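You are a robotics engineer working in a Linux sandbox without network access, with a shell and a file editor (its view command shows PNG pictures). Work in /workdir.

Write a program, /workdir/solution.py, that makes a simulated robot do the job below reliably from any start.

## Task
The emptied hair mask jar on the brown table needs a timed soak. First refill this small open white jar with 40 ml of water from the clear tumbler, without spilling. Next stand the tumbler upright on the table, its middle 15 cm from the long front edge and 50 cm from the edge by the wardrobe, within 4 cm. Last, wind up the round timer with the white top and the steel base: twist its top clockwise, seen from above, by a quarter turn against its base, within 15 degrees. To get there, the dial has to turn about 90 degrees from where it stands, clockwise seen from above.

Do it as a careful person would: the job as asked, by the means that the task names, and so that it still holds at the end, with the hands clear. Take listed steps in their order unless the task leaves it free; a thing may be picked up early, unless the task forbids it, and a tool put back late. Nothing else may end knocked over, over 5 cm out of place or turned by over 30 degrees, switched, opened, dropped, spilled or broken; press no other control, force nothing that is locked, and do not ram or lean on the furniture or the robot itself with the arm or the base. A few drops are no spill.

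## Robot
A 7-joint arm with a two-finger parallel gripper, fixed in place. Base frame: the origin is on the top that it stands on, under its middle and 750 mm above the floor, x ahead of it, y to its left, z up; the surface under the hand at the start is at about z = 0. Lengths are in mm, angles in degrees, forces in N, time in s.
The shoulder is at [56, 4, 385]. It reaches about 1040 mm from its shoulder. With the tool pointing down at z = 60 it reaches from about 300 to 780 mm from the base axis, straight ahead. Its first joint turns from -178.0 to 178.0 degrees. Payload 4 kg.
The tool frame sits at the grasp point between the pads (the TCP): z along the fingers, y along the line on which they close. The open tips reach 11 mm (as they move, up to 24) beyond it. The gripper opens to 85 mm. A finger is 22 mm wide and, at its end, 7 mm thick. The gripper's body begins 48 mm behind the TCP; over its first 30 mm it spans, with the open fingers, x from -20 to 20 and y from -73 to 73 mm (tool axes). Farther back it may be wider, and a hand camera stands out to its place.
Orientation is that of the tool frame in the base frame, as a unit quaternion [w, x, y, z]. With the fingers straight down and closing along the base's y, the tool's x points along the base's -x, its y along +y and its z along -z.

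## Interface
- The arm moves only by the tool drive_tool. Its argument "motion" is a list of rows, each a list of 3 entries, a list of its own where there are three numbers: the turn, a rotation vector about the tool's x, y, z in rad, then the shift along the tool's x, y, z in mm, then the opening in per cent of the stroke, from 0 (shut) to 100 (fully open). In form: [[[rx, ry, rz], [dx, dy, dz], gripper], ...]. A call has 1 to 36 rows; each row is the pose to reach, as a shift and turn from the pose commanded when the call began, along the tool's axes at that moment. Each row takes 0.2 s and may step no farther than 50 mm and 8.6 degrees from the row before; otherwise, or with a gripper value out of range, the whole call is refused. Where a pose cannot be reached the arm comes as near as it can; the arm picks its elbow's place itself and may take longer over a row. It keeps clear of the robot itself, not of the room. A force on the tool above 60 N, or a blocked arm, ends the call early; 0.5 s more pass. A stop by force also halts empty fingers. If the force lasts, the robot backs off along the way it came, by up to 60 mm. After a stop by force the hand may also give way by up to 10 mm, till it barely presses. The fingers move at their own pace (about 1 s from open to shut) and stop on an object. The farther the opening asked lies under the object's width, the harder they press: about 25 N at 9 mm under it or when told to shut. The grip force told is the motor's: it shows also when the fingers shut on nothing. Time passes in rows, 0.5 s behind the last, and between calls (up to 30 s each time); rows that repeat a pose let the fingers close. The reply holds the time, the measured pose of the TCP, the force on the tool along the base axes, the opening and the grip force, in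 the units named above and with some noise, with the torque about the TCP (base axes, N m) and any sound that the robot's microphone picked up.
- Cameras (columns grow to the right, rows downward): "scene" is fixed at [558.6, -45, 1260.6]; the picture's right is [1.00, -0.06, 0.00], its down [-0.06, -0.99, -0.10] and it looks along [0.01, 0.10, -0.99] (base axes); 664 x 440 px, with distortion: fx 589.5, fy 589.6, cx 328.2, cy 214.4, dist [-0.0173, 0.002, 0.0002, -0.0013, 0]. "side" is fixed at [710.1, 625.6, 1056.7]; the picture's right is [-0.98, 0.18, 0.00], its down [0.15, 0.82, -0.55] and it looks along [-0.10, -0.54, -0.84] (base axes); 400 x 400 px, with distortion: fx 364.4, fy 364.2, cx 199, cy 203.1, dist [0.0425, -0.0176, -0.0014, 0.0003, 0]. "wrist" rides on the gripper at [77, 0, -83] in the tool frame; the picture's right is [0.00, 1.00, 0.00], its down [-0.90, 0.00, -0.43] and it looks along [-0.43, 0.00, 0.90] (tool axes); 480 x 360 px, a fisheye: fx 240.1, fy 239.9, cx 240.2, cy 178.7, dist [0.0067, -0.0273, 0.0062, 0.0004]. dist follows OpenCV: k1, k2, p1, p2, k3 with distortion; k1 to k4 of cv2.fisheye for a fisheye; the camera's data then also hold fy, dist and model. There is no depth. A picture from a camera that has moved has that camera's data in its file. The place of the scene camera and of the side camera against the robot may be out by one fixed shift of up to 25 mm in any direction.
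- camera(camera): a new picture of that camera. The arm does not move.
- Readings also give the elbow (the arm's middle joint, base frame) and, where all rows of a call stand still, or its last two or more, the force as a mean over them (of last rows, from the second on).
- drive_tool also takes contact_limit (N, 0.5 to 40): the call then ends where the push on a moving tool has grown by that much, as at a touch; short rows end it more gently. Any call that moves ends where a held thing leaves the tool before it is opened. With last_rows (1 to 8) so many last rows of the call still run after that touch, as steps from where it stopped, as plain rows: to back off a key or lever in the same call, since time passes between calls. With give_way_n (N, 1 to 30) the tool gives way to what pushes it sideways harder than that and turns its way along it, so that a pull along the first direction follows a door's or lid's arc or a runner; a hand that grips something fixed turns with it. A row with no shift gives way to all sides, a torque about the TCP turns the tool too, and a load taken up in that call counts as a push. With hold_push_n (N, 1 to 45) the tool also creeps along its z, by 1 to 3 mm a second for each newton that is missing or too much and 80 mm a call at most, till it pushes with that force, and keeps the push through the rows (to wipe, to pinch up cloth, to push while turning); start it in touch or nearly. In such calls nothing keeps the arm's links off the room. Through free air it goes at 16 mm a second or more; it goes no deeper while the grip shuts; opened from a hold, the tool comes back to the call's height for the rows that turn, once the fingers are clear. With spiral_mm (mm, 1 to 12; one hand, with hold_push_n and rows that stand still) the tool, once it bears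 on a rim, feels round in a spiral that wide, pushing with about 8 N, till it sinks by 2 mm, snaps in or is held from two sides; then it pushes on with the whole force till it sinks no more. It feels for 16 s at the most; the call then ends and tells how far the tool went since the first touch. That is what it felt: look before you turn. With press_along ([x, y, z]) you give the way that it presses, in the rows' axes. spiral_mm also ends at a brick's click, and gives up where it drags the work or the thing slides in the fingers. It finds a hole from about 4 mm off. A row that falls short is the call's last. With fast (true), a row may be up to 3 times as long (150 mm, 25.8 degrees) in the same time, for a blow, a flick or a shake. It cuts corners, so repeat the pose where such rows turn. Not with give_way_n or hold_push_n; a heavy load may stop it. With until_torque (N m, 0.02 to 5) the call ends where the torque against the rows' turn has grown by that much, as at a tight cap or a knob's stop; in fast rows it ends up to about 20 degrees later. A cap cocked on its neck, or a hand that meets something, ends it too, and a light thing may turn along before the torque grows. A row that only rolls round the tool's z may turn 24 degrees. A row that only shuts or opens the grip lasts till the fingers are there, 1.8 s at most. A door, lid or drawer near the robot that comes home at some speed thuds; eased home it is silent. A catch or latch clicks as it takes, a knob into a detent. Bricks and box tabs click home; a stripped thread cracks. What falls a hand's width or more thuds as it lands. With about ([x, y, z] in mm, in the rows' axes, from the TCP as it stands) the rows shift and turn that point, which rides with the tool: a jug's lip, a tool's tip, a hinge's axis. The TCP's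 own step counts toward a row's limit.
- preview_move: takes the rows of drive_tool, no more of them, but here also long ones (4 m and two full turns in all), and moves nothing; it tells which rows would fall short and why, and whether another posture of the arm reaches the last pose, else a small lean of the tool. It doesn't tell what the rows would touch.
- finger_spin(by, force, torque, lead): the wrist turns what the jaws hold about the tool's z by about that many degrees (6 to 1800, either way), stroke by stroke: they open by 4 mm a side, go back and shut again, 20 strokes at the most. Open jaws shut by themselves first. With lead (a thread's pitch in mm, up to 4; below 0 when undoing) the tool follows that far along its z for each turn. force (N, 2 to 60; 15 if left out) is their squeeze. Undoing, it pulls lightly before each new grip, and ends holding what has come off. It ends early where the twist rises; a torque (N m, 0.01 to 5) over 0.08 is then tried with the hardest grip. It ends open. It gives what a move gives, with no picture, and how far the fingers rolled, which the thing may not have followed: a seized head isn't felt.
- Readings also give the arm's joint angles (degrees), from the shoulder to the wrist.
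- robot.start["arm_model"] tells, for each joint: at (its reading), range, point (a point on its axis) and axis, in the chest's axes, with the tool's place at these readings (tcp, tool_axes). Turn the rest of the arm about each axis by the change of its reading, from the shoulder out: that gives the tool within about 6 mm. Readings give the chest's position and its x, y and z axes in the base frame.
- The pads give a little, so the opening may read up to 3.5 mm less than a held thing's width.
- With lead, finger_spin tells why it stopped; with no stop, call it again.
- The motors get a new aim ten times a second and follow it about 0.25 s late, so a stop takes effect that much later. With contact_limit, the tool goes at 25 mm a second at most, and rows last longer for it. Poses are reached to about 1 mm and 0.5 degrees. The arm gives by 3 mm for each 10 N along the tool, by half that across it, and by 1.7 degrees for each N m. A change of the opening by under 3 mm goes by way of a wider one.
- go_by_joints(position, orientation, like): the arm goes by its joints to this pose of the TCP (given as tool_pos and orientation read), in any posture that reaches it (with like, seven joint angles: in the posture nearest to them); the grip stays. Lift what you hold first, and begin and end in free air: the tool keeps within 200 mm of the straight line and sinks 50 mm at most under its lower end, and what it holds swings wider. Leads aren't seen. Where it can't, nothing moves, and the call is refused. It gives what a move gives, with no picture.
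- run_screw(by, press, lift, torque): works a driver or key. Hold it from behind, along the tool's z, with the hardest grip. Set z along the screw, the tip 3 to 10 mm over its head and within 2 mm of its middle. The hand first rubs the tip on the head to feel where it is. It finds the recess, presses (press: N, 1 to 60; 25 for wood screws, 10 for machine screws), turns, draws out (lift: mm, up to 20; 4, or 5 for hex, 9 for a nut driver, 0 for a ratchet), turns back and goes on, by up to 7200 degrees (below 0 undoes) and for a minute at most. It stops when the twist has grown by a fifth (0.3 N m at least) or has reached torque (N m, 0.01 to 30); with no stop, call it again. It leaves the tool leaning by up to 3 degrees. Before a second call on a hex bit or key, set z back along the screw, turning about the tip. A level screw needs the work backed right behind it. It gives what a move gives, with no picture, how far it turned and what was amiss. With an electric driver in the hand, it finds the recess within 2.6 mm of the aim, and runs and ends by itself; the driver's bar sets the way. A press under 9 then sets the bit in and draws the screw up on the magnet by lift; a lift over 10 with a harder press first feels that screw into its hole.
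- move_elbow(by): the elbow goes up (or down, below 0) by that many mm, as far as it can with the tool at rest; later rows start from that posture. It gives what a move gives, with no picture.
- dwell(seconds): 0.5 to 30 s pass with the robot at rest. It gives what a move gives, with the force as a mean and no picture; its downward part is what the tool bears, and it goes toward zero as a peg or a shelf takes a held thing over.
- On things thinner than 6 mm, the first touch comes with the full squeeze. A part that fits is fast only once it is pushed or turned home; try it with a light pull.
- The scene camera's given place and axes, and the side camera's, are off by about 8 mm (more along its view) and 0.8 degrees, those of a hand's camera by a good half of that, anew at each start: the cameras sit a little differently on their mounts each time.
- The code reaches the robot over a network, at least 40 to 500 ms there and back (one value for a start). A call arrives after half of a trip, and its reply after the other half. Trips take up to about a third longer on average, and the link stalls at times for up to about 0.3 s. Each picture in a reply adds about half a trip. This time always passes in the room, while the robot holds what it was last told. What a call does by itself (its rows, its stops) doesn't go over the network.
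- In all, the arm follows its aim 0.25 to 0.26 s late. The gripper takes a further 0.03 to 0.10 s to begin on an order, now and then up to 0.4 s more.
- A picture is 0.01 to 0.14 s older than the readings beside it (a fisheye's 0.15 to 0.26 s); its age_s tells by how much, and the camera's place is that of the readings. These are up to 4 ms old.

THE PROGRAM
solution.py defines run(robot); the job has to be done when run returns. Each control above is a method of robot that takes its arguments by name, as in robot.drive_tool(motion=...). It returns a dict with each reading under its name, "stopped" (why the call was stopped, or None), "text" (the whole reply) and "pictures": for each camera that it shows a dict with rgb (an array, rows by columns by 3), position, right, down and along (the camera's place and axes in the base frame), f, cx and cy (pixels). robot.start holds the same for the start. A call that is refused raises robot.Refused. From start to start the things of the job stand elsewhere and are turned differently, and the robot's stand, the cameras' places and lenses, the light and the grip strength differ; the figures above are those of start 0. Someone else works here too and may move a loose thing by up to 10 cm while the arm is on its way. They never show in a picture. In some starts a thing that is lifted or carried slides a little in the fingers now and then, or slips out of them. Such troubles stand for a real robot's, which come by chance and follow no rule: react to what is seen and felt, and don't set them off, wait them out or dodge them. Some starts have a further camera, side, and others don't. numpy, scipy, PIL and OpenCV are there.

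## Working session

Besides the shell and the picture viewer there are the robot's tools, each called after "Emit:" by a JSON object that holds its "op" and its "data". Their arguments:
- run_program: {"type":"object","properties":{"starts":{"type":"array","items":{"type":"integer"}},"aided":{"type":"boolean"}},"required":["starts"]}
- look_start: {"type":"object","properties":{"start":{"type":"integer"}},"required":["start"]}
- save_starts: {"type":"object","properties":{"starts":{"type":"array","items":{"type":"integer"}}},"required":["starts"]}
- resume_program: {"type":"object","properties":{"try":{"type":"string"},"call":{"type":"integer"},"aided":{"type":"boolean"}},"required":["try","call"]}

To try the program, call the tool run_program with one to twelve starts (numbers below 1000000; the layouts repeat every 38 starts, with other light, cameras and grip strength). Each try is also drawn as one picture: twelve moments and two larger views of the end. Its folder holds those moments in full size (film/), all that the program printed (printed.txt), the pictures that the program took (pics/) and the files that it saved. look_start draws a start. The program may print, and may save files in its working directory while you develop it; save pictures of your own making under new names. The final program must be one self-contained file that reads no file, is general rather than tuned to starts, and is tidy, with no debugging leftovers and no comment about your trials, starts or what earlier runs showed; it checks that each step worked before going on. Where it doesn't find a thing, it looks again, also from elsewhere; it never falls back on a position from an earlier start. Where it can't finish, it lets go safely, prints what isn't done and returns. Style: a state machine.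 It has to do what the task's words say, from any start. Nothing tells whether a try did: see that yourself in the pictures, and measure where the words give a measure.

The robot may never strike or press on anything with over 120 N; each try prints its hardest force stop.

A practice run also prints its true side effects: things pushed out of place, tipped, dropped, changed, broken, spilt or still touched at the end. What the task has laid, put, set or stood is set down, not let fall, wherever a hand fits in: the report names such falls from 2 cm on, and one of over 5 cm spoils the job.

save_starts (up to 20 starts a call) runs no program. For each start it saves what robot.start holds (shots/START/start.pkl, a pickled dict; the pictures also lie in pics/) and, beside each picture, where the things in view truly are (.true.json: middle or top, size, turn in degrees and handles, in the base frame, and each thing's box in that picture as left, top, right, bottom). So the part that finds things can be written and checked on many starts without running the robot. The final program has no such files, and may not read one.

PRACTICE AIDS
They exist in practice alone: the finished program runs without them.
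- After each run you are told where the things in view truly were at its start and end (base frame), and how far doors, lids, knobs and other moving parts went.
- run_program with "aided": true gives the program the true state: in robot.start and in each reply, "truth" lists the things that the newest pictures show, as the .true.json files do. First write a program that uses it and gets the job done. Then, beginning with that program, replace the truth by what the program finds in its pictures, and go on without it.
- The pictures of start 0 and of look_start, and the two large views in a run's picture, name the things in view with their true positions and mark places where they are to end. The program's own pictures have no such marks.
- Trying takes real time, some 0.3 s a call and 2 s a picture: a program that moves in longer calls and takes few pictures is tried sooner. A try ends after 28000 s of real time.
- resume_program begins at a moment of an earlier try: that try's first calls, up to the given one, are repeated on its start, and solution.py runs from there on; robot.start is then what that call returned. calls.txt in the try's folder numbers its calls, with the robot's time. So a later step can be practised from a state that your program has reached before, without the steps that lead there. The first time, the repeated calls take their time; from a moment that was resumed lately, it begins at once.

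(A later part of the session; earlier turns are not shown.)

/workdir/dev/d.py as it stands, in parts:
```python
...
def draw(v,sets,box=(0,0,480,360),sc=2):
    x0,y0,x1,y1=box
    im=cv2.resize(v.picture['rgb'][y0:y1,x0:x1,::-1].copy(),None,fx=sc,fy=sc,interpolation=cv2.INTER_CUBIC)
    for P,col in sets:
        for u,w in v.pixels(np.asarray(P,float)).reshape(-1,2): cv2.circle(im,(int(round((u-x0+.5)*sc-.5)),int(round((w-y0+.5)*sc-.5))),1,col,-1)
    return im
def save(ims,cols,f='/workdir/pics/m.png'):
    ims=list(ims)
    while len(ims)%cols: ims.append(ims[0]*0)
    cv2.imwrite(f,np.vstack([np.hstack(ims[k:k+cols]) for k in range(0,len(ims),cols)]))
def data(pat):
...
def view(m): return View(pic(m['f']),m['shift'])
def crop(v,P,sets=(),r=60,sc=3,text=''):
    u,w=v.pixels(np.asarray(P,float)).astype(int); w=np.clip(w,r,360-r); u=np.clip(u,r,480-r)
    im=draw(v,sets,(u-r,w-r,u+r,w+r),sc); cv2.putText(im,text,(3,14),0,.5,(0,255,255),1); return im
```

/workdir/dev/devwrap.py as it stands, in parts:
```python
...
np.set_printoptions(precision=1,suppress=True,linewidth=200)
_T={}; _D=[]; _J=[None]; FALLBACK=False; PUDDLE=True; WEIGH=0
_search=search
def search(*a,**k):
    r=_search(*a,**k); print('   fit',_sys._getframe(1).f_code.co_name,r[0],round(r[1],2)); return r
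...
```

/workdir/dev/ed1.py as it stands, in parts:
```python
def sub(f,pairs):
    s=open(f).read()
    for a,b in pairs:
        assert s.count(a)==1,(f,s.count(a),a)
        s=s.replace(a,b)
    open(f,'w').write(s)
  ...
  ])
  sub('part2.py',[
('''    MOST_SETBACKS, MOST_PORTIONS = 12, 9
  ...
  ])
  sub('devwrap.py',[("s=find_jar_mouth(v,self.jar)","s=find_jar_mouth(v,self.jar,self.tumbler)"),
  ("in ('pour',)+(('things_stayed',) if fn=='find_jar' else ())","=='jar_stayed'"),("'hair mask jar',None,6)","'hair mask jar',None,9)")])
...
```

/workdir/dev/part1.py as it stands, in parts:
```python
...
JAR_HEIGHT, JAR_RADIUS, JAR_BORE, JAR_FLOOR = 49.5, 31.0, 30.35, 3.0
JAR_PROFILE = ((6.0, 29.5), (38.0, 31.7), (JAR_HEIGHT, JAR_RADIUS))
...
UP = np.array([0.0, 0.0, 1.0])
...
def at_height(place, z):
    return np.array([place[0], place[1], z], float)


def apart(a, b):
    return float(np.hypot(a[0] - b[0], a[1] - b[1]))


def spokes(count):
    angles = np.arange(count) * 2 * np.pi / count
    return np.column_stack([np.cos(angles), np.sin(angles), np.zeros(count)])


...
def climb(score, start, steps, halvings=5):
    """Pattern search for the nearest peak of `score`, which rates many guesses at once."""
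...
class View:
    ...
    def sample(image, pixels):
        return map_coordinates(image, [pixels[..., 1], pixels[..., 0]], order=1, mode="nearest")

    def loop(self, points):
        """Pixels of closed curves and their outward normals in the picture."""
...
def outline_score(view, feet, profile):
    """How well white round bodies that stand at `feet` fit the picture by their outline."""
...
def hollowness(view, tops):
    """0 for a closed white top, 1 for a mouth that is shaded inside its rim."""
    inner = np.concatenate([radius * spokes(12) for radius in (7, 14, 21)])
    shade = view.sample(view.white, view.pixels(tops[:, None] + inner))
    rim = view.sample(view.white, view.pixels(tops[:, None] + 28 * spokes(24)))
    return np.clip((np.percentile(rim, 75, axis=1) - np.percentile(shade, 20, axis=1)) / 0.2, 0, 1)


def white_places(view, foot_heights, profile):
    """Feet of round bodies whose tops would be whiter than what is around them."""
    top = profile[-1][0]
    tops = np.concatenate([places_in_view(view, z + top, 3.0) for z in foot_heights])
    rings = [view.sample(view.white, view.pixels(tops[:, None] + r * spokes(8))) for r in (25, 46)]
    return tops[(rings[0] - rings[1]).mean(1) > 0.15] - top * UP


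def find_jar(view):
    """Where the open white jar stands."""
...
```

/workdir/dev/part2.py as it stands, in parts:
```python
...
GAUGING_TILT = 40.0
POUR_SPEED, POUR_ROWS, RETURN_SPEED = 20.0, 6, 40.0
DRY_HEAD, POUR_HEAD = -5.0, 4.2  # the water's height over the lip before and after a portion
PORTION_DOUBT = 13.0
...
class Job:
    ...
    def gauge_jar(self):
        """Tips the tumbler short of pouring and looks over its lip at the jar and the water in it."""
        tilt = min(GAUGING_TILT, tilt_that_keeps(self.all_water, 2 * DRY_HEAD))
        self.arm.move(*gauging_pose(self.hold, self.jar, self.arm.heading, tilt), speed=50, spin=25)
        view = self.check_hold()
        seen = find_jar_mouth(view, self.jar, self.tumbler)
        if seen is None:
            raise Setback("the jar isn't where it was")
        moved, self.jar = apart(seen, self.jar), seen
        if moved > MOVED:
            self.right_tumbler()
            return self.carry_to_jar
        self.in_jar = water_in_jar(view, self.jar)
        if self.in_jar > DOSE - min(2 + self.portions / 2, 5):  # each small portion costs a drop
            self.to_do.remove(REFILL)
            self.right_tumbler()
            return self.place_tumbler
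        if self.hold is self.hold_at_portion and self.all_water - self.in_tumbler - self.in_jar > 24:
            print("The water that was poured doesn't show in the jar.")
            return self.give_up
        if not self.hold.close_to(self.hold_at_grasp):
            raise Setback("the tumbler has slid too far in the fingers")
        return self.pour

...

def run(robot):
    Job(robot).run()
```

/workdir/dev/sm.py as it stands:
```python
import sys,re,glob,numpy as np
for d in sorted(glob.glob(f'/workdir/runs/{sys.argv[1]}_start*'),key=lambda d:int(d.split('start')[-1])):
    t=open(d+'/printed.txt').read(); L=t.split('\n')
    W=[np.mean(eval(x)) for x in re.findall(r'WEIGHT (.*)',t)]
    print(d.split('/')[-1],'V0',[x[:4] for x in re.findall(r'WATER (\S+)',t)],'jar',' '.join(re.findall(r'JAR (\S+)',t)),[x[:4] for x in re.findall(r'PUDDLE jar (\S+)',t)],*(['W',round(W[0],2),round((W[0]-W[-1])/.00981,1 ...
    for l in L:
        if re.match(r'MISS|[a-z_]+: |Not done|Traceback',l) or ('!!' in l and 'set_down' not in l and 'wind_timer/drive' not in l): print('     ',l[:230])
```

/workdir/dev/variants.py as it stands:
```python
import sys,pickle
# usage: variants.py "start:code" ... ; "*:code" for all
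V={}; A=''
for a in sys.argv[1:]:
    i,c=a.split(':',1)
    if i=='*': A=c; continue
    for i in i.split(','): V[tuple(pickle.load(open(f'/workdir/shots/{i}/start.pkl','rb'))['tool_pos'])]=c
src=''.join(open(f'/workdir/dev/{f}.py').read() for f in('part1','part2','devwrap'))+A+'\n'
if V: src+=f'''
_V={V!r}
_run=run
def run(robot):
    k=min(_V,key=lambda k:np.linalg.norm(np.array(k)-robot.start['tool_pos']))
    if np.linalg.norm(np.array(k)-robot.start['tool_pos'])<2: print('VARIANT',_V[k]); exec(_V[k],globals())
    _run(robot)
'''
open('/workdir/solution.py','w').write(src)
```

View /workdir/pics/m.png

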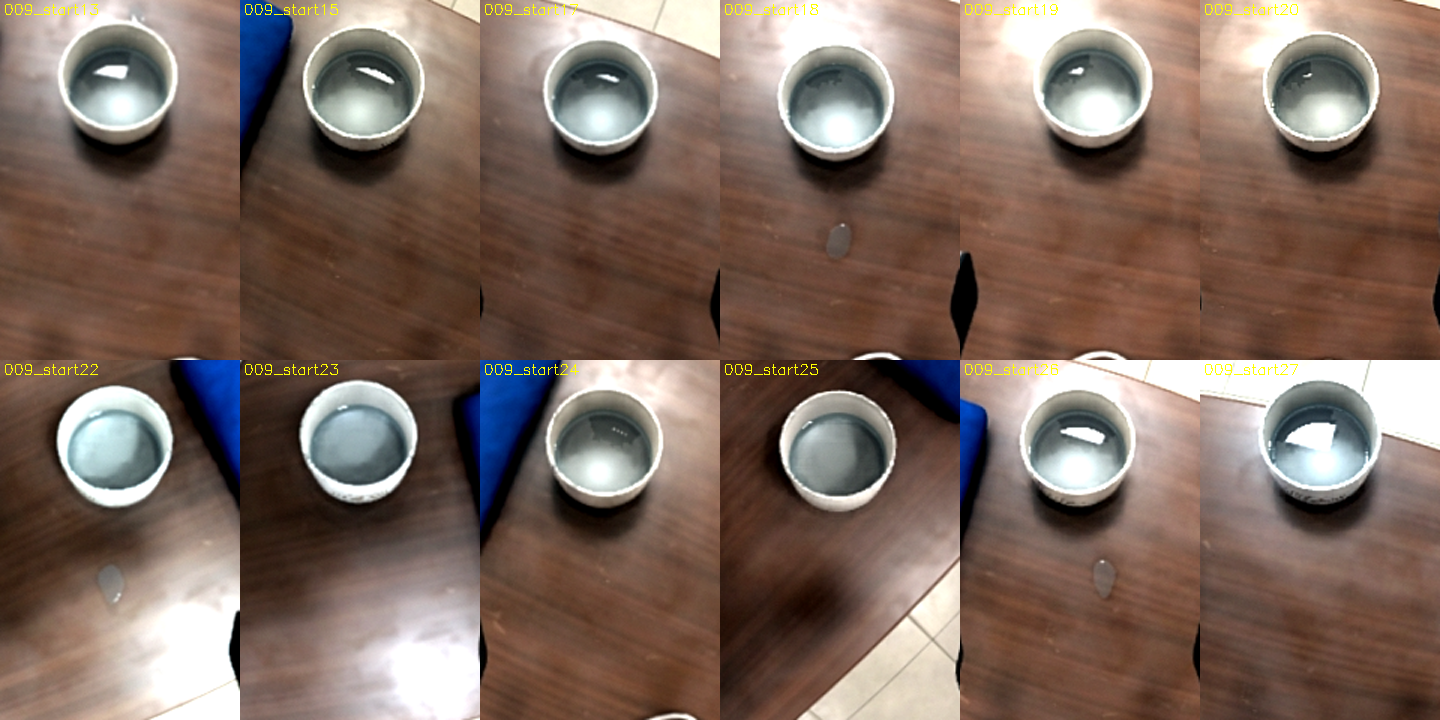

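```bash
cd /workdir/dev; cat > ed3.py <<'E'
from ed1 import sub
sub('part2.py',[
("20.0, 6, 40.0","20.0, 5, 40.0"),("-5.0, 4.2","-5.0, 4.8"),
("  # each small portion costs a drop",""),
])
sub('devwrap.py',[('''def run(robot):''','''def nudge(state,attr,*off):
    f=getattr(Job,state); done=[]
    def g(self):
        if not done: done.append(1); setattr(self,attr,getattr(self,attr)+(np.array(off) if len(off)>1 else off[0]))
        return f(self)
    g.__name__=state; g.__code__=g.__code__.replace(co_name=state); setattr(Job,state,g)
def run(robot):'''),("PUDDLE=True","PUDDLE=False")])
E
python ed3.py; python variants.py "*:WEIGH=0" \
"28:nudge('reach_for_tumbler','tumbler',70,-70,0);nudge('sight_timer','dial',-60,70,0)" \
"29:nudge('reach_for_tumbler','tumbler',-40,90,0);nudge('sight_timer','dial',10,-60,0)" \
"30:nudge('reach_for_tumbler','jar',40,90,0);nudge('wind_timer','dial',-20,35,0)" \
"31:nudge('carry_to_jar','jar',0,90,0);WRIST_REACH=650" \
"32:nudge('carry_to_jar','jar',-80,-30,0);WRIST_REACH=600" \
"33:MOST_STEPS=5" \
"34:nudge('measure_table','setbacks',1);nudge('grasp_tumbler','tumbler',30,0,0)" \
"35:nudge('measure_table','setbacks',2);nudge('pour','jar',70,0,0)" \
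"36:nudge('measure_table','setbacks',3);PRESS=1" \
"37:nudge('grasp_tumbler','tumbler',-95,0,0)"
```

```text
(no output)
```

Emit:
{"op": "run_program", "data": {"starts": [28,29,30,31,32,33,34,35,36,37], "aided": true}}

```text
start 28: the program ran to its end; ended at 196 s after 95 calls; force stops 0; side effects: none; picture: runs/010_start28/film.png
truly, at the start (base frame, mm): tumbler middle [553.0, -82.0, 46.0], turned 174.0 degrees; hair mask jar middle [545.0, 17.0, 25.0], turned -3.0 degrees; table front strip top [510.0, -22.0, 0.0], turned 0.0 degrees; dial middle [770.0, -10.0, 103.0], turned to 0.0 degrees (shut 0.0, open 355.0); kitchen timer middle [770.0, -10.0, 72.0], turned 0.0 degrees
truly, at the end (base frame, mm): tumbler middle [385.0, 3.0, 46.0], turned -145.0 degrees; hair mask jar middle [545.0, 17.0, 25.0], turned -3.0 degrees; table front strip top [510.0, -22.0, 0.0], turned 0.0 degrees; dial middle [770.0, -9.0, 103.0], turned to 88.9 degrees (shut 0.0, open 355.0); kitchen timer middle [770.0, -9.0, 72.0], turned -2.0 degrees; folded hand towel middle [770.0, -10.0, 27.0], turned 0.0 degrees; charging plug middle [405.0, 174.0, 3.0], turned -129.0 degrees; dressing comb middle [728.0, 220.0, 3.0], turned 71.0 degrees; orange hair clip jaw middle [687.0, 289.0, 8.0], turned to -0.0 degrees (shut 0.0, open 26.0); orange hair clip middle [685.0, 288.0, 1.0], turned 29.0 degrees
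truly, parts that move: dial turns from 0 (shut) to 355 (open) degrees: 0 at the start, 0 to 91.2 on the way, 88.9 at the end; trinket box lid turns from 0 (shut) to 105 (open) degrees: -0 at the start, -0 to -0 on the way, -0 at the end; card wallet flap turns from 0 (shut) to 170 (open) degrees: -0 at the start, -0 to -0 on the way, -0 at the end; sticker booklet cover turns from 0 (shut) to 180 (open) degrees: -0 at the start, -0 to -0 on the way, -0 at the end; radio tuning knob turns from 0 (shut) to 270 (open) degrees: 0 at the start, 0 to 0 on the way, 0 at the end; radio volume knob turns from 0 (shut) to 270 (open) degrees: 0 at the start, 0 to 0 on the way, 0 at the end; orange hair clip jaw turns from 0 (shut) to 26 (open) degrees: -0 at the start, -0 to -0 on the way, -0 at the end; pin box lid turns from 0 (shut) to 115 (open) degrees: -0 at the start, -0 to -0 on the way, -0 at the end

start 29: the program ran to its end; ended at 163 s after 93 calls; force stops 0; side effects: none; picture: runs/010_start29/film.png
truly, at the start (base frame, mm): tumbler middle [470.0, 70.0, 46.0], turned 0.0 degrees; hair mask jar middle [502.0, -24.0, 25.0], turned 91.0 degrees; table front strip top [510.0, -22.0, 0.0], turned 0.0 degrees; dial middle [770.0, -10.0, 103.0], turned to 0.0 degrees (shut 0.0, open 355.0); charging plug middle [405.0, 174.0, 3.0], turned -129.0 degrees; charging cable middle [523.0, 351.0, 12.0]; orange hair clip jaw middle [687.0, 289.0, 8.0], turned to -0.0 degrees (shut 0.0, open 26.0); orange hair clip middle [685.0, 288.0, 1.0], turned 29.0 degrees; dressing comb middle [728.0, 220.0, 3.0], turned 71.0 degrees; kitchen timer middle [770.0, -10.0, 72.0], turned 0.0 degrees; phone middle [297.0, 246.0, 5.0], turned -129.0 degrees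; radio tuning knob middle [455.0, 431.0, 27.0], turned to 0.0 degrees (shut 0.0, open 270.0); card wallet flap middle [480.0, 497.0, 119.0], turned to -0.0 degrees (shut 0.0, open 170.0); folded hand towel middle [770.0, -10.0, 27.0], turned 0.0 degrees; card wallet middle [480.0, 497.0, 112.0], turned 54.0 degrees; radio volume knob middle [474.0, 457.0, 27.0], turned to 0.0 degrees (shut 0.0, open 270.0)
truly, at the end (base frame, mm): tumbler middle [388.0, -1.0, 46.0], turned -31.0 degrees; hair mask jar middle [502.0, -24.0, 25.0], turned 91.0 degrees; table front strip top [510.0, -22.0, 0.0], turned 0.0 degrees; dial middle [771.0, -10.0, 103.0], turned to 89.9 degrees (shut 0.0, open 355.0); kitchen timer middle [771.0, -10.0, 72.0], turned -1.0 degrees; folded hand towel middle [770.0, -10.0, 27.0], turned 0.0 degrees; charging plug middle [405.0, 174.0, 3.0], turned -129.0 degrees
truly, parts that move: dial turns from 0 (shut) to 355 (open) degrees: 0 at the start, 0 to 91.4 on the way, 89.9 at the end; orange hair clip jaw turns from 0 (shut) to 26 (open) degrees: -0 at the start, -0 to -0 on the way, -0 at the end; radio tuning knob turns from 0 (shut) to 270 (open) degrees: 0 at the start, 0 to 0 on the way, 0 at the end; card wallet flap turns from 0 (shut) to 170 (open) degrees: -0 at the start, -0 to -0 on the way, -0 at the end; radio volume knob turns from 0 (shut) to 270 (open) degrees: 0 at the start, 0 to 0 on the way, 0 at the end; trinket box lid turns from 0 (shut) to 105 (open) degrees: -0 at the start, -0 to -0 on the way, -0 at the end; sticker booklet cover turns from 0 (shut) to 180 (open) degrees: -0 at the start, -0 to -0 on the way, -0 at the end; right arm of the glasses turns from 0 (shut) to 78 (open) degrees: -0 at the start, -0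 to -0 on the way, -0 at the end

start 30: the program ran to its end; ended at 192 s after 95 calls; force stops 0; side effects: none; picture: runs/010_start30/film.png
truly, at the start (base frame, mm): tumbler middle [472.0, 26.0, 46.0], turned -110.0 degrees; hair mask jar middle [591.0, 41.0, 25.0], turned -20.0 degrees; table front strip top [510.0, -22.0, 0.0], turned 0.0 degrees; dial middle [770.0, -10.0, 103.0], turned to 0.0 degrees (shut 0.0, open 355.0); charging plug middle [405.0, 174.0, 3.0], turned -129.0 degrees; charging cable middle [523.0, 351.0, 12.0]; kitchen timer middle [770.0, -10.0, 72.0], turned 0.0 degrees; orange hair clip jaw middle [687.0, 289.0, 8.0], turned to -0.0 degrees (shut 0.0, open 26.0); orange hair clip middle [685.0, 288.0, 1.0], turned 29.0 degrees; dressing comb middle [728.0, 220.0, 3.0], turned 71.0 degrees; phone middle [297.0, 246.0, 5.0], turned -129.0 degrees; folded hand towel middle [770.0, -10.0, 27.0], turned 0.0 degrees; radio tuning knob middle [455.0, 431.0, 27.0], turned to 0.0 degrees (shut 0.0, open 270.0); card wallet flap middle [480.0, 497.0, 119.0], turned to -0.0 degrees (shut 0.0, open 170.0); card wallet middle [480.0, 497.0, 112.0], turned 54.0 degrees; radio volume knob middle [474.0, 457.0, 27.0], turned to 0.0 degrees (shut 0.0, open 270.0)
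truly, at the end (base frame, mm): tumbler middle [382.0, -1.0, 46.0], turned -92.0 degrees; hair mask jar middle [591.0, 41.0, 25.0], turned -19.0 degrees; table front strip top [510.0, -22.0, 0.0], turned 0.0 degrees; dial middle [770.0, -8.0, 103.0], turned to 87.9 degrees (shut 0.0, open 355.0); kitchen timer middle [770.0, -8.0, 72.0], turned -3.0 degrees; folded hand towel middle [770.0, -10.0, 27.0], turned 0.0 degrees; charging plug middle [405.0, 174.0, 3.0], turned -129.0 degrees
truly, parts that move: dial turns from 0 (shut) to 355 (open) degrees: 0 at the start, 0 to 89.7 on the way, 87.9 at the end; orange hair clip jaw turns from 0 (shut) to 26 (open) degrees: -0 at the start, -0 to -0 on the way, -0 at the end; radio tuning knob turns from 0 (shut) to 270 (open) degrees: 0 at the start, 0 to 0 on the way, 0 at the end; card wallet flap turns from 0 (shut) to 170 (open) degrees: -0 at the start, -0 to -0 on the way, -0 at the end; radio volume knob turns from 0 (shut) to 270 (open) degrees: 0 at the start, 0 to 0 on the way, 0 at the end; trinket box lid turns from 0 (shut) to 105 (open) degrees: -0 at the start, -0 to -0 on the way, -0 at the end; sticker booklet cover turns from 0 (shut) to 180 (open) degrees: -0 at the start, -0 to -0 on the way, -0 at the end; pin box lid turns from 0 (shut) to 115 (open) degrees: -0 at the start, -0 to -0 on the way, -0 at the end

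start 31: the program ran to its end; ended at 283 s after 156 calls; force stops 0; side effects: none; picture: runs/010_start31/film.png
truly, at the start (base frame, mm): tumbler middle [456.0, 72.0, 46.0], turned 147.0 degrees; hair mask jar middle [527.0, -68.0, 25.0], turned -109.0 degrees; table front strip top [510.0, 28.0, 0.0], turned 0.0 degrees; dial middle [770.0, 40.0, 103.0], turned to 0.0 degrees (shut 0.0, open 355.0); kitchen timer middle [770.0, 40.0, 72.0], turned 0.0 degrees; charging plug middle [405.0, 224.0, 3.0], turned -129.0 degrees; folded hand towel middle [770.0, 40.0, 27.0], turned 0.0 degrees; dressing comb middle [728.0, 270.0, 3.0], turned 71.0 degrees; orange hair clip jaw middle [687.0, 339.0, 8.0], turned to -0.0 degrees (shut 0.0, open 26.0); orange hair clip middle [685.0, 338.0, 1.0], turned 29.0 degrees; charging cable middle [523.0, 401.0, 12.0]
truly, at the end (base frame, mm): tumbler middle [388.0, 51.0, 46.0], turned 126.0 degrees; hair mask jar middle [527.0, -68.0, 25.0], turned -109.0 degrees; table front strip top [510.0, 28.0, 0.0], turned 0.0 degrees; dial middle [771.0, 41.0, 103.0], turned to 87.6 degrees (shut 0.0, open 355.0); kitchen timer middle [771.0, 41.0, 72.0], turned -2.0 degrees; folded hand towel middle [770.0, 40.0, 27.0], turned 0.0 degrees
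truly, parts that move: dial turns from 0 (shut) to 355 (open) degrees: 0 at the start, 0 to 90.9 on the way, 87.6 at the end; orange hair clip jaw turns from 0 (shut) to 26 (open) degrees: -0 at the start, -0 to -0 on the way, -0 at the end; trinket box lid turns from 0 (shut) to 105 (open) degrees: -0 at the start, -0 to -0 on the way, -0 at the end; card wallet flap turns from 0 (shut) to 170 (open) degrees: -0 at the start, -0 to -0 on the way, -0 at the end; sticker booklet cover turns from 0 (shut) to 180 (open) degrees: -0 at the start, -0 to -0 on the way, -0 at the end; radio tuning knob turns from 0 (shut) to 270 (open) degrees: 0 at the start, 0 to 0 on the way, 0 at the end; radio volume knob turns from 0 (shut) to 270 (open) degrees: 0 at the start, 0 to 0 on the way, 0 at the end; right arm of the glasses turns from 0 (shut) to 78 (open) degrees: -0 at the start, -0 to -0 on the way, -0 at the end

start 32: the program ran to its end; ended at 180 s after 82 calls; force stops 0; side effects: none; picture: runs/010_start32/film.png
truly, at the start (base frame, mm): tumbler middle [470.0, 70.0, 46.0], turned 0.0 degrees; hair mask jar middle [513.0, -27.0, 25.0], turned -95.0 degrees; table front strip top [510.0, -22.0, 0.0], turned 0.0 degrees; dial middle [770.0, -10.0, 103.0], turned to 0.0 degrees (shut 0.0, open 355.0); card wallet flap middle [480.0, 497.0, 119.0], turned to -0.0 degrees (shut 0.0, open 170.0); card wallet middle [480.0, 497.0, 112.0], turned 54.0 degrees; trinket box lid middle [436.0, 543.0, 154.0], turned to -0.0 degrees (shut 0.0, open 105.0); charging plug middle [405.0, 174.0, 3.0], turned -129.0 degrees; charging cable middle [523.0, 351.0, 12.0]; sticker booklet cover middle [457.0, 529.0, 108.0], turned to -0.0 degrees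 (shut 0.0, open 180.0); trinket box middle [436.0, 543.0, 127.0], turned 54.0 degrees; radio tuning knob middle [455.0, 431.0, 27.0], turned to 0.0 degrees (shut 0.0, open 270.0); sticker booklet middle [457.0, 529.0, 106.0], turned 54.0 degrees; phone middle [297.0, 246.0, 5.0], turned -129.0 degrees; radio volume knob middle [474.0, 457.0, 27.0], turned to 0.0 degrees (shut 0.0, open 270.0); hand towel middle [458.0, 560.0, 89.0], its own corners [[560.0, 594.0, 85.0], [451.0, 455.0, 81.0], [470.0, 447.0, 93.0], [572.0, 568.0, 65.0]], 20% lying open
truly, at the end (base frame, mm): tumbler middle [387.0, 5.0, 46.0], turned -33.0 degrees; hair mask jar middle [513.0, -27.0, 25.0], turned -95.0 degrees; table front strip top [510.0, -22.0, 0.0], turned 0.0 degrees; dial middle [773.0, -11.0, 103.0], turned to 86.5 degrees (shut 0.0, open 355.0); kitchen timer middle [773.0, -11.0, 72.0], turned -5.0 degrees; folded hand towel middle [770.0, -10.0, 27.0], turned 0.0 degrees
truly, parts that move: dial turns from 0 (shut) to 355 (open) degrees: 0 at the start, 0 to 89 on the way, 86.5 at the end; card wallet flap turns from 0 (shut) to 170 (open) degrees: -0 at the start, -0 to -0 on the way, -0 at the end; trinket box lid turns from 0 (shut) to 105 (open) degrees: -0 at the start, -0 to -0 on the way, -0 at the end; sticker booklet cover turns from 0 (shut) to 180 (open) degrees: -0 at the start, -0 to -0 on the way, -0 at the end; radio tuning knob turns from 0 (shut) to 270 (open) degrees: 0 at the start, 0 to 0 on the way, 0 at the end; radio volume knob turns from 0 (shut) to 270 (open) degrees: 0 at the start, 0 to 0 on the way, 0 at the end; orange hair clip jaw turns from 0 (shut) to 26 (open) degrees: -0 at the start, -0 to -0 on the way, -0 at the end; right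 arm of the glasses turns from 0 (shut) to 78 (open) degrees: -0 at the start, -0 to -0 on the way, -0 at the end

start 33: the program ran to its end; ended at 188 s after 93 calls; force stops 0; side effects: none; picture: runs/010_start33/film.png
truly, at the start (base frame, mm): tumbler middle [502.0, 65.0, 46.0], turned 163.0 degrees; hair mask jar middle [492.0, -33.0, 25.0], turned 99.0 degrees; table front strip top [510.0, -22.0, 0.0], turned 0.0 degrees; dial middle [770.0, -10.0, 103.0], turned to 0.0 degrees (shut 0.0, open 355.0); charging plug middle [405.0, 174.0, 3.0], turned -129.0 degrees; phone middle [297.0, 246.0, 5.0], turned -129.0 degrees; card wallet flap middle [480.0, 497.0, 119.0], turned to -0.0 degrees (shut 0.0, open 170.0); charging cable middle [523.0, 351.0, 12.0]; card wallet middle [480.0, 497.0, 112.0], turned 54.0 degrees; trinket box lid middle [436.0, 543.0, 154.0], turned to -0.0 degrees (shut 0.0, open 105.0); folded notice middle [206.0, 173.0, 15.0], its own corners [[242.0, 90.0, 0.0], [258.0, 110.0, 57.0], [134.0, 211.0, 57.0], [117.0, 191.0, 0.0]], 53% lying open; radio tuning knob middle [455.0, 431.0, 27.0], turned to 0.0 degrees (shut 0.0, open 270.0); sticker booklet cover middle [457.0, 529.0, 108.0], turned to -0.0 degrees (shut 0.0, open 180.0); trinket box middle [436.0, 543.0, 127.0], turned 54.0 degrees; sticker booklet middle [457.0, 529.0, 106.0], turned 54.0 degrees; radio volume knob middle [474.0, 457.0, 27.0], turned to 0.0 degrees (shut 0.0, open 270.0)
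truly, at the end (base frame, mm): tumbler middle [394.0, -3.0, 46.0], turned 143.0 degrees; hair mask jar middle [492.0, -33.0, 25.0], turned 99.0 degrees; table front strip top [510.0, -22.0, 0.0], turned 0.0 degrees; dial middle [771.0, -10.0, 103.0], turned to 88.8 degrees (shut 0.0, open 355.0); kitchen timer middle [771.0, -10.0, 72.0], turned -2.0 degrees; folded hand towel middle [770.0, -10.0, 27.0], turned 0.0 degrees
truly, parts that move: dial turns from 0 (shut) to 355 (open) degrees: 0 at the start, 0 to 90.5 on the way, 88.8 at the end; card wallet flap turns from 0 (shut) to 170 (open) degrees: -0 at the start, -0 to -0 on the way, -0 at the end; trinket box lid turns from 0 (shut) to 105 (open) degrees: -0 at the start, -0 to -0 on the way, -0 at the end; radio tuning knob turns from 0 (shut) to 270 (open) degrees: 0 at the start, 0 to 0 on the way, 0 at the end; sticker booklet cover turns from 0 (shut) to 180 (open) degrees: -0 at the start, -0 to -0 on the way, -0 at the end; radio volume knob turns from 0 (shut) to 270 (open) degrees: 0 at the start, 0 to 0 on the way, 0 at the end; orange hair clip jaw turns from 0 (shut) to 26 (open) degrees: -0 at the start, -0 to -0 on the way, -0 at the end; pin box lid turns from 0 (shut) to 115 (open) degrees: -0 at the start, -0 to -0 on the way, -0 at the end

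start 34: the program ran to its end; ended at 269 s after 174 calls; force stops 0; side effects: none; picture: runs/010_start34/film.png
truly, at the start (base frame, mm): tumbler middle [515.0, 50.0, 46.0], turned -43.0 degrees; hair mask jar middle [470.0, -118.0, 25.0], turned 107.0 degrees; table front strip top [510.0, -22.0, 0.0], turned 0.0 degrees; dial middle [770.0, -10.0, 103.0], turned to 0.0 degrees (shut 0.0, open 355.0); kitchen timer middle [770.0, -10.0, 72.0], turned 0.0 degrees; folded hand towel middle [770.0, -10.0, 27.0], turned 0.0 degrees
truly, at the end (base frame, mm): tumbler middle [515.0, 50.0, 46.0], turned -43.0 degrees; hair mask jar middle [470.0, -118.0, 25.0], turned 107.0 degrees; table front strip top [510.0, -22.0, 0.0], turned 0.0 degrees; dial middle [770.0, -10.0, 103.0], turned to 0.0 degrees (shut 0.0, open 355.0); kitchen timer middle [770.0, -10.0, 72.0], turned 0.0 degrees; folded hand towel middle [770.0, -10.0, 27.0], turned 0.0 degrees; charging plug middle [405.0, 174.0, 3.0], turned -129.0 degrees
truly, parts that move: dial turns from 0 (shut) to 355 (open) degrees: 0 at the start, 0 to 0 on the way, 0 at the end; trinket box lid turns from 0 (shut) to 105 (open) degrees: -0 at the start, -0 to -0 on the way, -0 at the end; card wallet flap turns from 0 (shut) to 170 (open) degrees: -0 at the start, -0 to -0 on the way, -0 at the end; sticker booklet cover turns from 0 (shut) to 180 (open) degrees: -0 at the start, -0 to -0 on the way, -0 at the end; radio tuning knob turns from 0 (shut) to 270 (open) degrees: 0 at the start, 0 to 0 on the way, 0 at the end; radio volume knob turns from 0 (shut) to 270 (open) degrees: 0 at the start, 0 to 0 on the way, 0 at the end; orange hair clip jaw turns from 0 (shut) to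 26 (open) degrees: -0 at the start, -0 to -0 on the way, -0 at the end

start 35: the program ran to its end; ended at 188 s after 102 calls; force stops 0; side effects: none; picture: runs/010_start35/film.png
truly, at the start (base frame, mm): tumbler middle [489.0, 55.0, 46.0], turned -112.0 degrees; hair mask jar middle [556.0, -74.0, 25.0], turned -45.0 degrees; table front strip top [510.0, -22.0, 0.0], turned 0.0 degrees; dial middle [770.0, -10.0, 103.0], turned to 0.0 degrees (shut 0.0, open 355.0); card wallet flap middle [480.0, 497.0, 119.0], turned to -0.0 degrees (shut 0.0, open 170.0); card wallet middle [480.0, 497.0, 112.0], turned 54.0 degrees; charging plug middle [405.0, 174.0, 3.0], turned -129.0 degrees; trinket box lid middle [436.0, 543.0, 154.0], turned to -0.0 degrees (shut 0.0, open 105.0); charging cable middle [523.0, 351.0, 12.0]; radio tuning knob middle [455.0, 431.0, 27.0], turned to 0.0 degrees (shut 0.0, open 270.0); phone middle [297.0, 246.0, 5.0], turned -129.0 degrees; sticker booklet cover middle [457.0, 529.0, 108.0], turned to -0.0 degrees (shut 0.0, open 180.0); sticker booklet middle [457.0, 529.0, 106.0], turned 54.0 degrees; trinket box middle [436.0, 543.0, 127.0], turned 54.0 degrees; radio volume knob middle [474.0, 457.0, 27.0], turned to 0.0 degrees (shut 0.0, open 270.0); hand towel middle [458.0, 560.0, 89.0], its own corners [[560.0, 594.0, 85.0], [451.0, 455.0, 81.0], [470.0, 447.0, 93.0], [572.0, 568.0, 65.0]], 20% lying open
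truly, at the end (base frame, mm): tumbler middle [381.0, 3.0, 46.0], turned -142.0 degrees; hair mask jar middle [556.0, -74.0, 25.0], turned -45.0 degrees; table front strip top [510.0, -22.0, 0.0], turned 0.0 degrees; dial middle [771.0, -10.0, 103.0], turned to 89.2 degrees (shut 0.0, open 355.0); kitchen timer middle [771.0, -10.0, 72.0], turned -1.0 degrees; folded hand towel middle [770.0, -10.0, 27.0], turned 0.0 degrees
truly, parts that move: dial turns from 0 (shut) to 355 (open) degrees: 0 at the start, 0 to 91.6 on the way, 89.2 at the end; card wallet flap turns from 0 (shut) to 170 (open) degrees: -0 at the start, -0 to -0 on the way, -0 at the end; trinket box lid turns from 0 (shut) to 105 (open) degrees: -0 at the start, -0 to -0 on the way, -0 at the end; radio tuning knob turns from 0 (shut) to 270 (open) degrees: 0 at the start, 0 to 0 on the way, 0 at the end; sticker booklet cover turns from 0 (shut) to 180 (open) degrees: -0 at the start, -0 to -0 on the way, -0 at the end; radio volume knob turns from 0 (shut) to 270 (open) degrees: 0 at the start, 0 to 0 on the way, 0 at the end; orange hair clip jaw turns from 0 (shut) to 26 (open) degrees: -0 at the start, -0 to -0 on the way, -0 at the end; pin box lid turns from 0 (shut) to 115 (open) degrees: -0 at the start, -0 to -0 on the way, -0 at the end

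start 36: the program ran to its end; ended at 231 s after 126 calls; force stops 0; side effects: none; picture: runs/010_start36/film.png
truly, at the start (base frame, mm): tumbler middle [478.0, 47.0, 46.0], turned 81.0 degrees; hair mask jar middle [578.0, -34.0, 25.0], turned 76.0 degrees; table front strip top [510.0, -22.0, 0.0], turned 0.0 degrees; dial middle [770.0, -10.0, 103.0], turned to 0.0 degrees (shut 0.0, open 355.0); kitchen timer middle [770.0, -10.0, 72.0], turned 0.0 degrees
truly, at the end (base frame, mm): tumbler middle [382.0, 3.0, 46.0], turned 56.0 degrees; hair mask jar middle [578.0, -34.0, 25.0], turned 76.0 degrees; table front strip top [510.0, -22.0, 0.0], turned 0.0 degrees; dial middle [770.0, -8.0, 103.0], turned to 90.4 degrees (shut 0.0, open 355.0); kitchen timer middle [770.0, -8.0, 72.0], turned -81.0 degrees; folded hand towel middle [770.0, -10.0, 27.0], turned 0.0 degrees; charging plug middle [405.0, 174.0, 3.0], turned -129.0 degrees
truly, parts that move: dial turns from 0 (shut) to 355 (open) degrees: 0 at the start, 0 to 91.9 on the way, 90.4 at the end; trinket box lid turns from 0 (shut) to 105 (open) degrees: -0 at the start, -0 to -0 on the way, -0 at the end; card wallet flap turns from 0 (shut) to 170 (open) degrees: -0 at the start, -0 to -0 on the way, -0 at the end; sticker booklet cover turns from 0 (shut) to 180 (open) degrees: -0 at the start, -0 to -0 on the way, -0 at the end; radio tuning knob turns from 0 (shut) to 270 (open) degrees: 0 at the start, 0 to 0 on the way, 0 at the end; radio volume knob turns from 0 (shut) to 270 (open) degrees: 0 at the start, 0 to 0 on the way, 0 at the end; orange hair clip jaw turns from 0 (shut) to 26 (open) degrees: -0 at the start, -0 to -0 on the way, -0 at the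 end; pin box lid turns from 0 (shut) to 115 (open) degrees: -0 at the start, -0 to -0 on the way, -0 at the end

start 37: the program ran to its end; ended at 275 s after 118 calls; force stops 0; side effects: none; picture: runs/010_start37/film.png
truly, at the start (base frame, mm): tumbler middle [470.0, 70.0, 46.0], turned 0.0 degrees; hair mask jar middle [500.0, -31.0, 25.0], turned -133.0 degrees; table front strip top [510.0, -22.0, 0.0], turned 0.0 degrees; dial middle [770.0, -10.0, 103.0], turned to 0.0 degrees (shut 0.0, open 355.0); trinket box lid middle [436.0, 543.0, 154.0], turned to -0.0 degrees (shut 0.0, open 105.0); card wallet flap middle [480.0, 497.0, 119.0], turned to -0.0 degrees (shut 0.0, open 170.0); card wallet middle [480.0, 497.0, 112.0], turned 54.0 degrees; trinket box middle [436.0, 543.0, 127.0], turned 54.0 degrees; sticker booklet cover middle [457.0, 529.0, 108.0], turned to -0.0 degrees (shut 0.0, open 180.0); sticker booklet middle [457.0, 529.0, 106.0], turned 54.0 degrees; radio tuning knob middle [455.0, 431.0, 27.0], turned to 0.0 degrees (shut 0.0, open 270.0); radio volume knob middle [474.0, 457.0, 27.0], turned to 0.0 degrees (shut 0.0, open 270.0); phone middle [297.0, 246.0, 5.0], turned -129.0 degrees; hand towel middle [458.0, 560.0, 89.0], its own corners [[560.0, 594.0, 85.0], [451.0, 455.0, 81.0], [470.0, 447.0, 93.0], [572.0, 568.0, 65.0]], 20% lying open; charging cable middle [523.0, 351.0, 12.0]; charging plug middle [405.0, 174.0, 3.0], turned -129.0 degrees
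truly, at the end (base frame, mm): tumbler middle [389.0, -1.0, 46.0], turned -34.0 degrees; hair mask jar middle [569.0, -3.0, 25.0], turned -133.0 degrees; table front strip top [510.0, -22.0, 0.0], turned 0.0 degrees; dial middle [771.0, -10.0, 103.0], turned to 88.2 degrees (shut 0.0, open 355.0); kitchen timer middle [771.0, -10.0, 72.0], turned -3.0 degrees; folded hand towel middle [770.0, -10.0, 27.0], turned 0.0 degrees; charging plug middle [405.0, 174.0, 3.0], turned -129.0 degrees
truly, parts that move: dial turns from 0 (shut) to 355 (open) degrees: 0 at the start, 0 to 90.2 on the way, 88.2 at the end; trinket box lid turns from 0 (shut) to 105 (open) degrees: -0 at the start, -0 to -0 on the way, -0 at the end; card wallet flap turns from 0 (shut) to 170 (open) degrees: -0 at the start, -0 to -0 on the way, -0 at the end; sticker booklet cover turns from 0 (shut) to 180 (open) degrees: -0 at the start, -0 to -0 on the way, -0 at the end; radio tuning knob turns from 0 (shut) to 270 (open) degrees: 0 at the start, 0 to 0 on the way, 0 at the end; radio volume knob turns from 0 (shut) to 270 (open) degrees: 0 at the start, 0 to 0 on the way, 0 at the end; orange hair clip jaw turns from 0 (shut) to 26 (open) degrees: -0 at the start, -0 to -0 on the way, -0 at the end; right arm of the glasses turns from 0 (shut) to 78 (open) degrees: -0 at the start, -0 to -0 on the way, -0 at the end
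```

```bash
cd /workdir; python dev/sm.py 010 | uniq | awk '{k=$0; if(/^010/){delete c}; if(c[k]++<1)print}' | cut -c1-210 | head -60; grep -c VARIANT runs/010*/printed.txt | tr '\n' ' '; grep -E "PIC" runs/010_start37/printed.txt | head -12 | cut -c1-100
```

```text
010_start28 V0 ['88.4'] jar 0.0 26.9 39.4 [] wound 89 (92.0 271.0 268.0) t ['193'] ['1']
      MISS find_tumbler None [553. -82.   0.]
      reach_for_tumbler: the tumbler isn't where it was
      sight_timer: the timer isn't where it was
010_start29 V0 ['85.5'] jar 0.0 29.5 40.5 [] wound 88 (90.0 271.0 269.0) t ['161'] ['-1']
      sight_timer: the timer isn't where it was
010_start30 V0 ['87.1'] jar 0.0 slid(0,-3.1) 27.8 38.8 slid(1,-2.6) [] wound 88 (92.0 271.0 267.0) t ['189'] ['1']
      69 wind_timer/wind_timer/move t=142.9 [751.4, 25.3, 127.8] F [-0.5, 0.5, 0.0] w 85.4 0.0 q [-8, 73, -38, 38, 38, 76, 29] !! stopped in row 2: the force on the tool changed by as much as was asked; the com
      wind_timer: a move was stopped: stopped in row 2: the force on the tool changed by as much as was asked; the commanded pose now lies on the row's line, as far along as the tool got
010_start31 V0 ['85.5', '84.8'] jar 0.0 slid(3,-6.8) 7.8 20.8 34.7 41.7 [] wound 90 (None 271.0 268.0) t ['282'] ['-1']
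      MISS find_jar_mouth None [527. -68.   0.]
      gauge_jar: the jar isn't where it was
      MISS find_jar None [527. -68.   0.]
010_start32 V0 ['88.3'] jar 0.0 26.6 40.8 slid(4,-1.4) [] wound 88 (None 270.0 265.0) t ['178'] ['-1']
010_start33 V0 ['86.9'] jar 0.0 13.3 slid(1,-7.6) 14.8 25.8 39.9 slid(1,-0.7) [] wound 86 (90.0 272.0 268.0) t ['186'] ['-1']
010_start34 V0 [] jar  [] wound 0 () t ['267'] ['1']
      MISS find_jar None [ 470. -118.    0.]
      find_things: not found: jar
      Not done: refill the jar; stand the tumbler at its place; wind up the timer
010_start35 V0 ['87.9'] jar 0.0 0.0 27.8 40.5 [] wound 89 (92.0 271.0 268.0) t ['186'] ['-1']
      measure_table: the table's front edge wasn't found
      MISS find_jar None [556. -74.   0.]
010_start36 V0 ['86.1'] jar 0.0 28.6 39.1 [] wound 93 (92.0 271.0 216.0 56.0 217.0 187.0 31.0 187.0 186.0) t ['229'] ['-1']
      MISS find_jar None [578. -34.   0.]
      check_timer: the timer isn't at a quarter turn
010_start37 V0 ['85.9'] jar slid(8,-3.9) slid(9,4.4) 0.0 26.0 40.8 slid(2,1.8) [] wound 89 (92.0 271.0 268.0) t ['272'] ['-1']
      grasp_tumbler: the hand didn't close squarely around the tumbler
runs/010_start28/printed.txt:1 runs/010_start29/printed.txt:1 runs/010_start30/printed.txt:1 runs/010_start31/printed.txt:1 runs/010_start32/printed.txt:1 runs/010_start33/printed.txt:1 runs/010_start34/printed.txt:1 runs/010_start35/printed.txt:1 runs/010_start36/printed.txt:1 runs/010_start37/printed.txt:1 3 PIC 1 measure_table ('tumb', 470, 70, 46, 0) ('hair', 500, -31, 25, 0) ('dial', 770, -10, 103, 0.0
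6 PIC 2 measure_table ('tumb', 470, 70, 46, 0) ('hair', 500, -31, 25, 0) ('dial', 770, -10, 103, 0.0
10 PIC 3 reach_for_tumbler ('tumb', 470, 70, 46, 0) ('hair', 500, -31, 25, 0) ('dial', 770, -10, 103
13 PIC 4 reach_for_tumbler ('tumb', 470, 70, 46, 0) ('hair', 500, -31, 25, 0) ('dial', 770, -10, 103
18 PIC 5 grasp_tumbler ('tumb', 470, 70, 46, 0) ('hair', 500, -31, 25, 0) ('dial', 770, -10, 103, 0.
26 PIC 6 find_things ('tumb', 470, 70, 46, 0) ('hair', 500, -31, 25, 0) ('dial', 770, -10, 103, 0.0)
30 PIC 7 reach_for_tumbler ('tumb', 470, 70, 46, 0) ('hair', 500, -31, 25, 0) ('dial', 770, -10, 103
33 PIC 8 reach_for_tumbler ('tumb', 470, 70, 46, 0) ('hair', 500, -31, 25, 0) ('dial', 770, -10, 103
38 PIC 9 grasp_tumbler ('tumb', 470, 70, 46, 0) ('hair', 569, -3, 25, 0) ('dial', 770, -10, 103, 0.0
45 PIC 10 find_things ('tumb', 470, 70, 46, 0) ('hair', 569, -3, 25, 0) ('dial', 770, -10, 103, 0.0)
49 PIC 11 reach_for_tumbler ('tumb', 470, 70, 46, 0) ('hair', 569, -3, 25, 0) ('dial', 770, -10, 103
52 PIC 12 reach_for_tumbler ('tumb', 470, 70, 46, 0) ('hair', 569, -3, 25, 0) ('dial', 770, -10, 103
```

```bash
cd /workdir/dev; cat > c4.py <<'E'
from d import *
ims=[]
sel=[m for m in data('010_start34') if 2<=m['i']<=6]+[m for m in data('010_start3[156]') if m['state'] in('find_things','measure_table') and m['i']>1 and find_jar(view(m)) is None and view(m).tool[1]<100]
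for m in sel:
    v=view(m); t=at_height(m['T']['hai'],0)
    f,q=climb(lambda f:outline_score(v,f,JAR_PROFILE),t,(1.5,1.5,0))
    print(m['run'],m['i'],v.tool.round(),f-t,round(q,2),hollowness(v,f[None]+JAR_HEIGHT*UP))
    im=draw(v,[(t+JAR_HEIGHT*UP+31*spokes(12),(0,0,255))],sc=1); ims.append(cv2.resize(im,None,fx=.75,fy=.75,interpolation=cv2.INTER_AREA))
save(ims[1:9],4)
E
python c4.py
```

```text
010_start34 2 [519. -90. 301.] [-1.31 -3.47  0.  ] 0.37 [1.]
010_start34 3 [519. -90. 301.] [-1.31 -3.56  0.  ] 0.37 [1.]
010_start34 4 [591.   0. 312.] [ -3.19 -15.56   0.  ] 0.31 [1.]
010_start34 5 [539.  -1. 330.] [-5.72 -6.94  0.  ] 0.34 [1.]
010_start34 6 [ 590. -140.  291.] [-1.03 -2.25  0.  ] 0.48 [1.]
010_start31 9 [520. -90. 301.] [-1.12  0.19  0.  ] 0.39 [1.]
010_start31 10 [589.  -0. 308.] [-2.44 -4.59  0.  ] 0.24 [1.]
010_start31 11 [540.   2. 332.] [-1.22 -1.69  0.  ] 0.29 [1.]
010_start31 28 [520. -88. 299.] [-1.03  0.47  0.  ] 0.34 [1.]
010_start31 29 [588.   0. 310.] [-3.09 -4.41  0.  ] 0.24 [1.]
010_start31 30 [540.   0. 330.] [-1.12 -0.56  0.  ] 0.3 [1.]
010_start31 36 [520. -92. 299.] [-1.03  0.19  0.  ] 0.36 [1.]
010_start31 37 [588.   1. 310.] [-2.34 -4.22  0.  ] 0.24 [1.]
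010_start31 38 [541.   1. 330.] [-1.12 -0.28  0.  ] 0.3 [1.]
010_start35 2 [589.   0. 310.] [-1.78  1.12  0.  ] 0.3 [1.]
010_start35 4 [539.   0. 330.] [ 2.06 -0.38  0.  ] 0.39 [1.]
010_start35 5 [539.   0. 330.] [ 1.69 -0.56  0.  ] 0.39 [1.]
010_start35 20 [540.   2. 330.] [ 1.5  -0.09  0.  ] 0.37 [1.]
010_start35 26 [540.  -2. 330.] [1.97 0.19 0.  ] 0.39 [1.]
010_start36 14 [539.  -1. 330.] [ 3.19 -1.41  0.  ] 0.48 [1.]
```

View /workdir/pics/m.png

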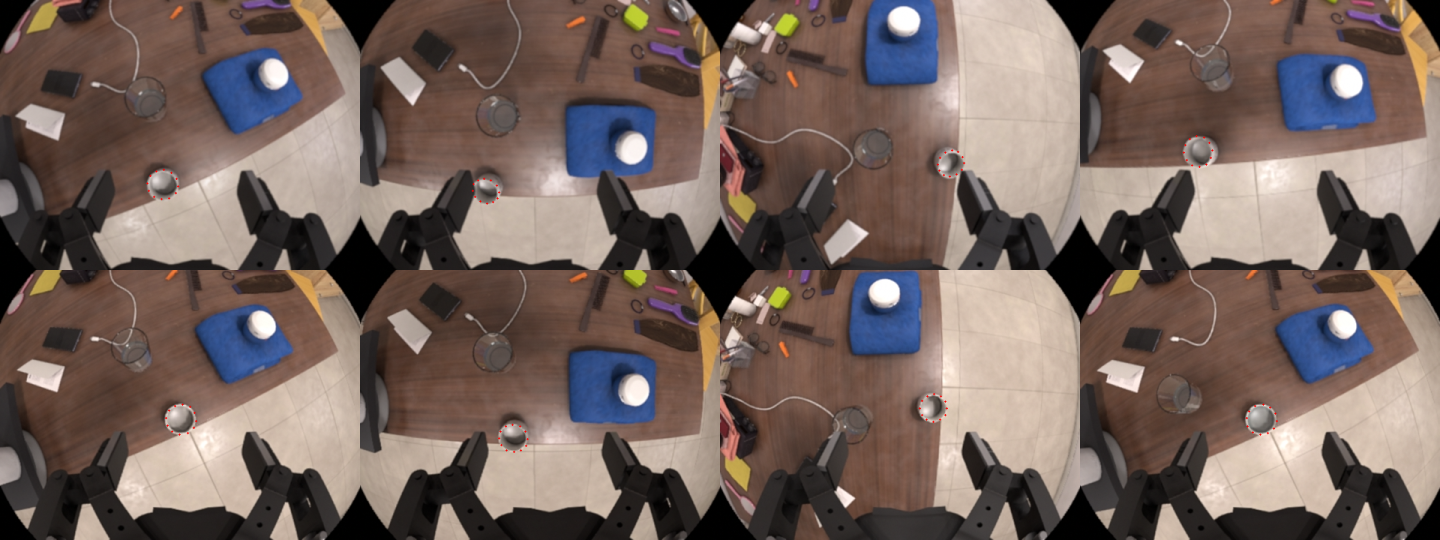

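```bash
cd /workdir/dev; nproc; cat > c5.py <<'E'
from d import *
from multiprocessing import Pool
def overs(pat):
    seen=set()
    for m in data(pat):
        p=np.array(m['pic']['position'])
        if m['state'] in('find_things','measure_table') and p[1]<200 and p[2]>280:
            k=(m['run'].split('_')[1],*(p/30).round(),*(m['T']['tum']/40).round(),*(m['T']['hai']/40).round())
            if k not in seen: seen.add(k); yield m
def one(m):
    v=view(m); t=at_height(m['T']['hai'],0); out=[]
    w0=v.white; around=spokes(48)
    for k,sc,rw in CFG:
        pale=w0-k*(v.bright-w0)
        def score(f):
            v.white=w0; closed=1-hollowness(v,f+JAR_HEIGHT*UP)
            px,n=v.loop(f[:,None]+JAR_HEIGHT*UP+(JAR_RADIUS-.8)*around)
            c=v.sample(w0,px); rim=np.tanh(np.minimum(c-v.sample(w0,px+2.5*n),c-v.sample(w0,px-2.5*n))/.15).mean(1)
            v.white=pale*0.6/sc
            return outline_score(v,f,JAR_PROFILE)-.45*closed+rw*np.maximum(rim,0)
        v.white=pale; g=white_places(v,[0.],JAR_PROFILE); d=np.linalg.norm(g-t,axis=1)
        a=search(score,g[d<12],(1.5,1.5,0),2); b=search(score,g[d>40],(1.5,1.5,0))
        out.append((a[1],b[1] if apart(b[0],t)>20 else 0,apart(a[0],t) if a[0] is not None else 99,apart(b[0],m['T']['tum']),*b[0][:2]))
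    return out
CFG=[(0,.6,0),(1,.6,0),(2,.8,0),(2,1.2,0),(3,1.2,0),(2,1.,.4),(1,.8,.4)]
if __name__=='__main__':
    M=list(overs('0[01][0789]*')); R=np.array(Pool().map(one,M)); print(len(M))
    for i,c in enumerate(CFG):
        r=R[:,i]; print(c,'true',np.sort(r[:,0])[:6],'false',np.sort(r[:,1])[-5:],'margin',np.sort(r[:,0]-r[:,1])[:4],'err',np.sort(r[:,2])[-3:].round(),r[r[:,1].argmax(),3:].round())
E
time python c5.py
```

```text
2
102
(0, 0.6, 0) true [0.24 0.24 0.29 0.3  0.3  0.31] false [0.41 0.41 0.41 0.42 0.43] margin [-0.12 -0.1  -0.06 -0.05] err [ 9. 15. 16.] [  3. 412.   8.]
(1, 0.6, 0) true [0.3  0.31 0.33 0.35 0.36 0.36] false [0.57 0.57 0.59 0.6  0.6 ] margin [-0.07 -0.04 -0.03 -0.02] err [ 9. 15. 16.] [  4. 474.  22.]
(2, 0.8, 0) true [0.29 0.3  0.31 0.32 0.34 0.36] false [0.59 0.6  0.6  0.61 0.62] margin [-0.11 -0.07 -0.05 -0.02] err [ 8. 15. 16.] [  4. 474.  22.]
(2, 1.2, 0) true [0.22 0.22 0.23 0.24 0.25 0.28] false [0.44 0.45 0.46 0.47 0.48] margin [-0.06 -0.05 -0.03 -0.03] err [ 8. 15. 16.] [  4. 474.  22.]
(3, 1.2, 0) true [0.23 0.25 0.26 0.28 0.29 0.32] false [0.53 0.54 0.54 0.55 0.57] margin [-0.11 -0.07 -0.06 -0.03] err [ 7. 15. 16.] [  4. 474.  22.]
(2, 1.0, 0.4) true [0.25 0.26 0.32 0.34 0.36 0.41] false [0.51 0.52 0.52 0.53 0.54] margin [-0.02 -0.01 -0.01  0.03] err [ 8. 15. 16.] [  4. 474.  22.]
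(1, 0.8, 0.4) true [0.27 0.29 0.31 0.32 0.36 0.4 ] false [0.47 0.47 0.48 0.49 0.5 ] margin [0.01 0.01 0.02 0.02] err [ 8. 15. 16.] [  4. 474.  22.]
real	2m13.393s
user	4m3.810s
sys	0m15.425s
```

```bash
cd /workdir/dev; cat > c6.py <<'E'
from c5 import *
L=[]
for m in overs('0[01][0789]*'):
    v=view(m); t=at_height(m['T']['hai'],0)
    f,q=climb(lambda f:outline_score(v,f,JAR_PROFILE),t,(1.5,1.5,0)); L.append((q,len(L),v,t,m))
L.sort(); ims=[]
for q,_,v,t,m in L[:12]+L[16:80:16]:
    g=white_places(v,[0.],JAR_PROFILE)
    ims.append(crop(v,t+40*UP,[],r=30,sc=3,text=f"{m['run'][9:]} {q:.2f} n{(np.linalg.norm(g-t,axis=1)<8).sum()}"))
save(ims,8)
E
python c6.py
```

```text
(no output)
```

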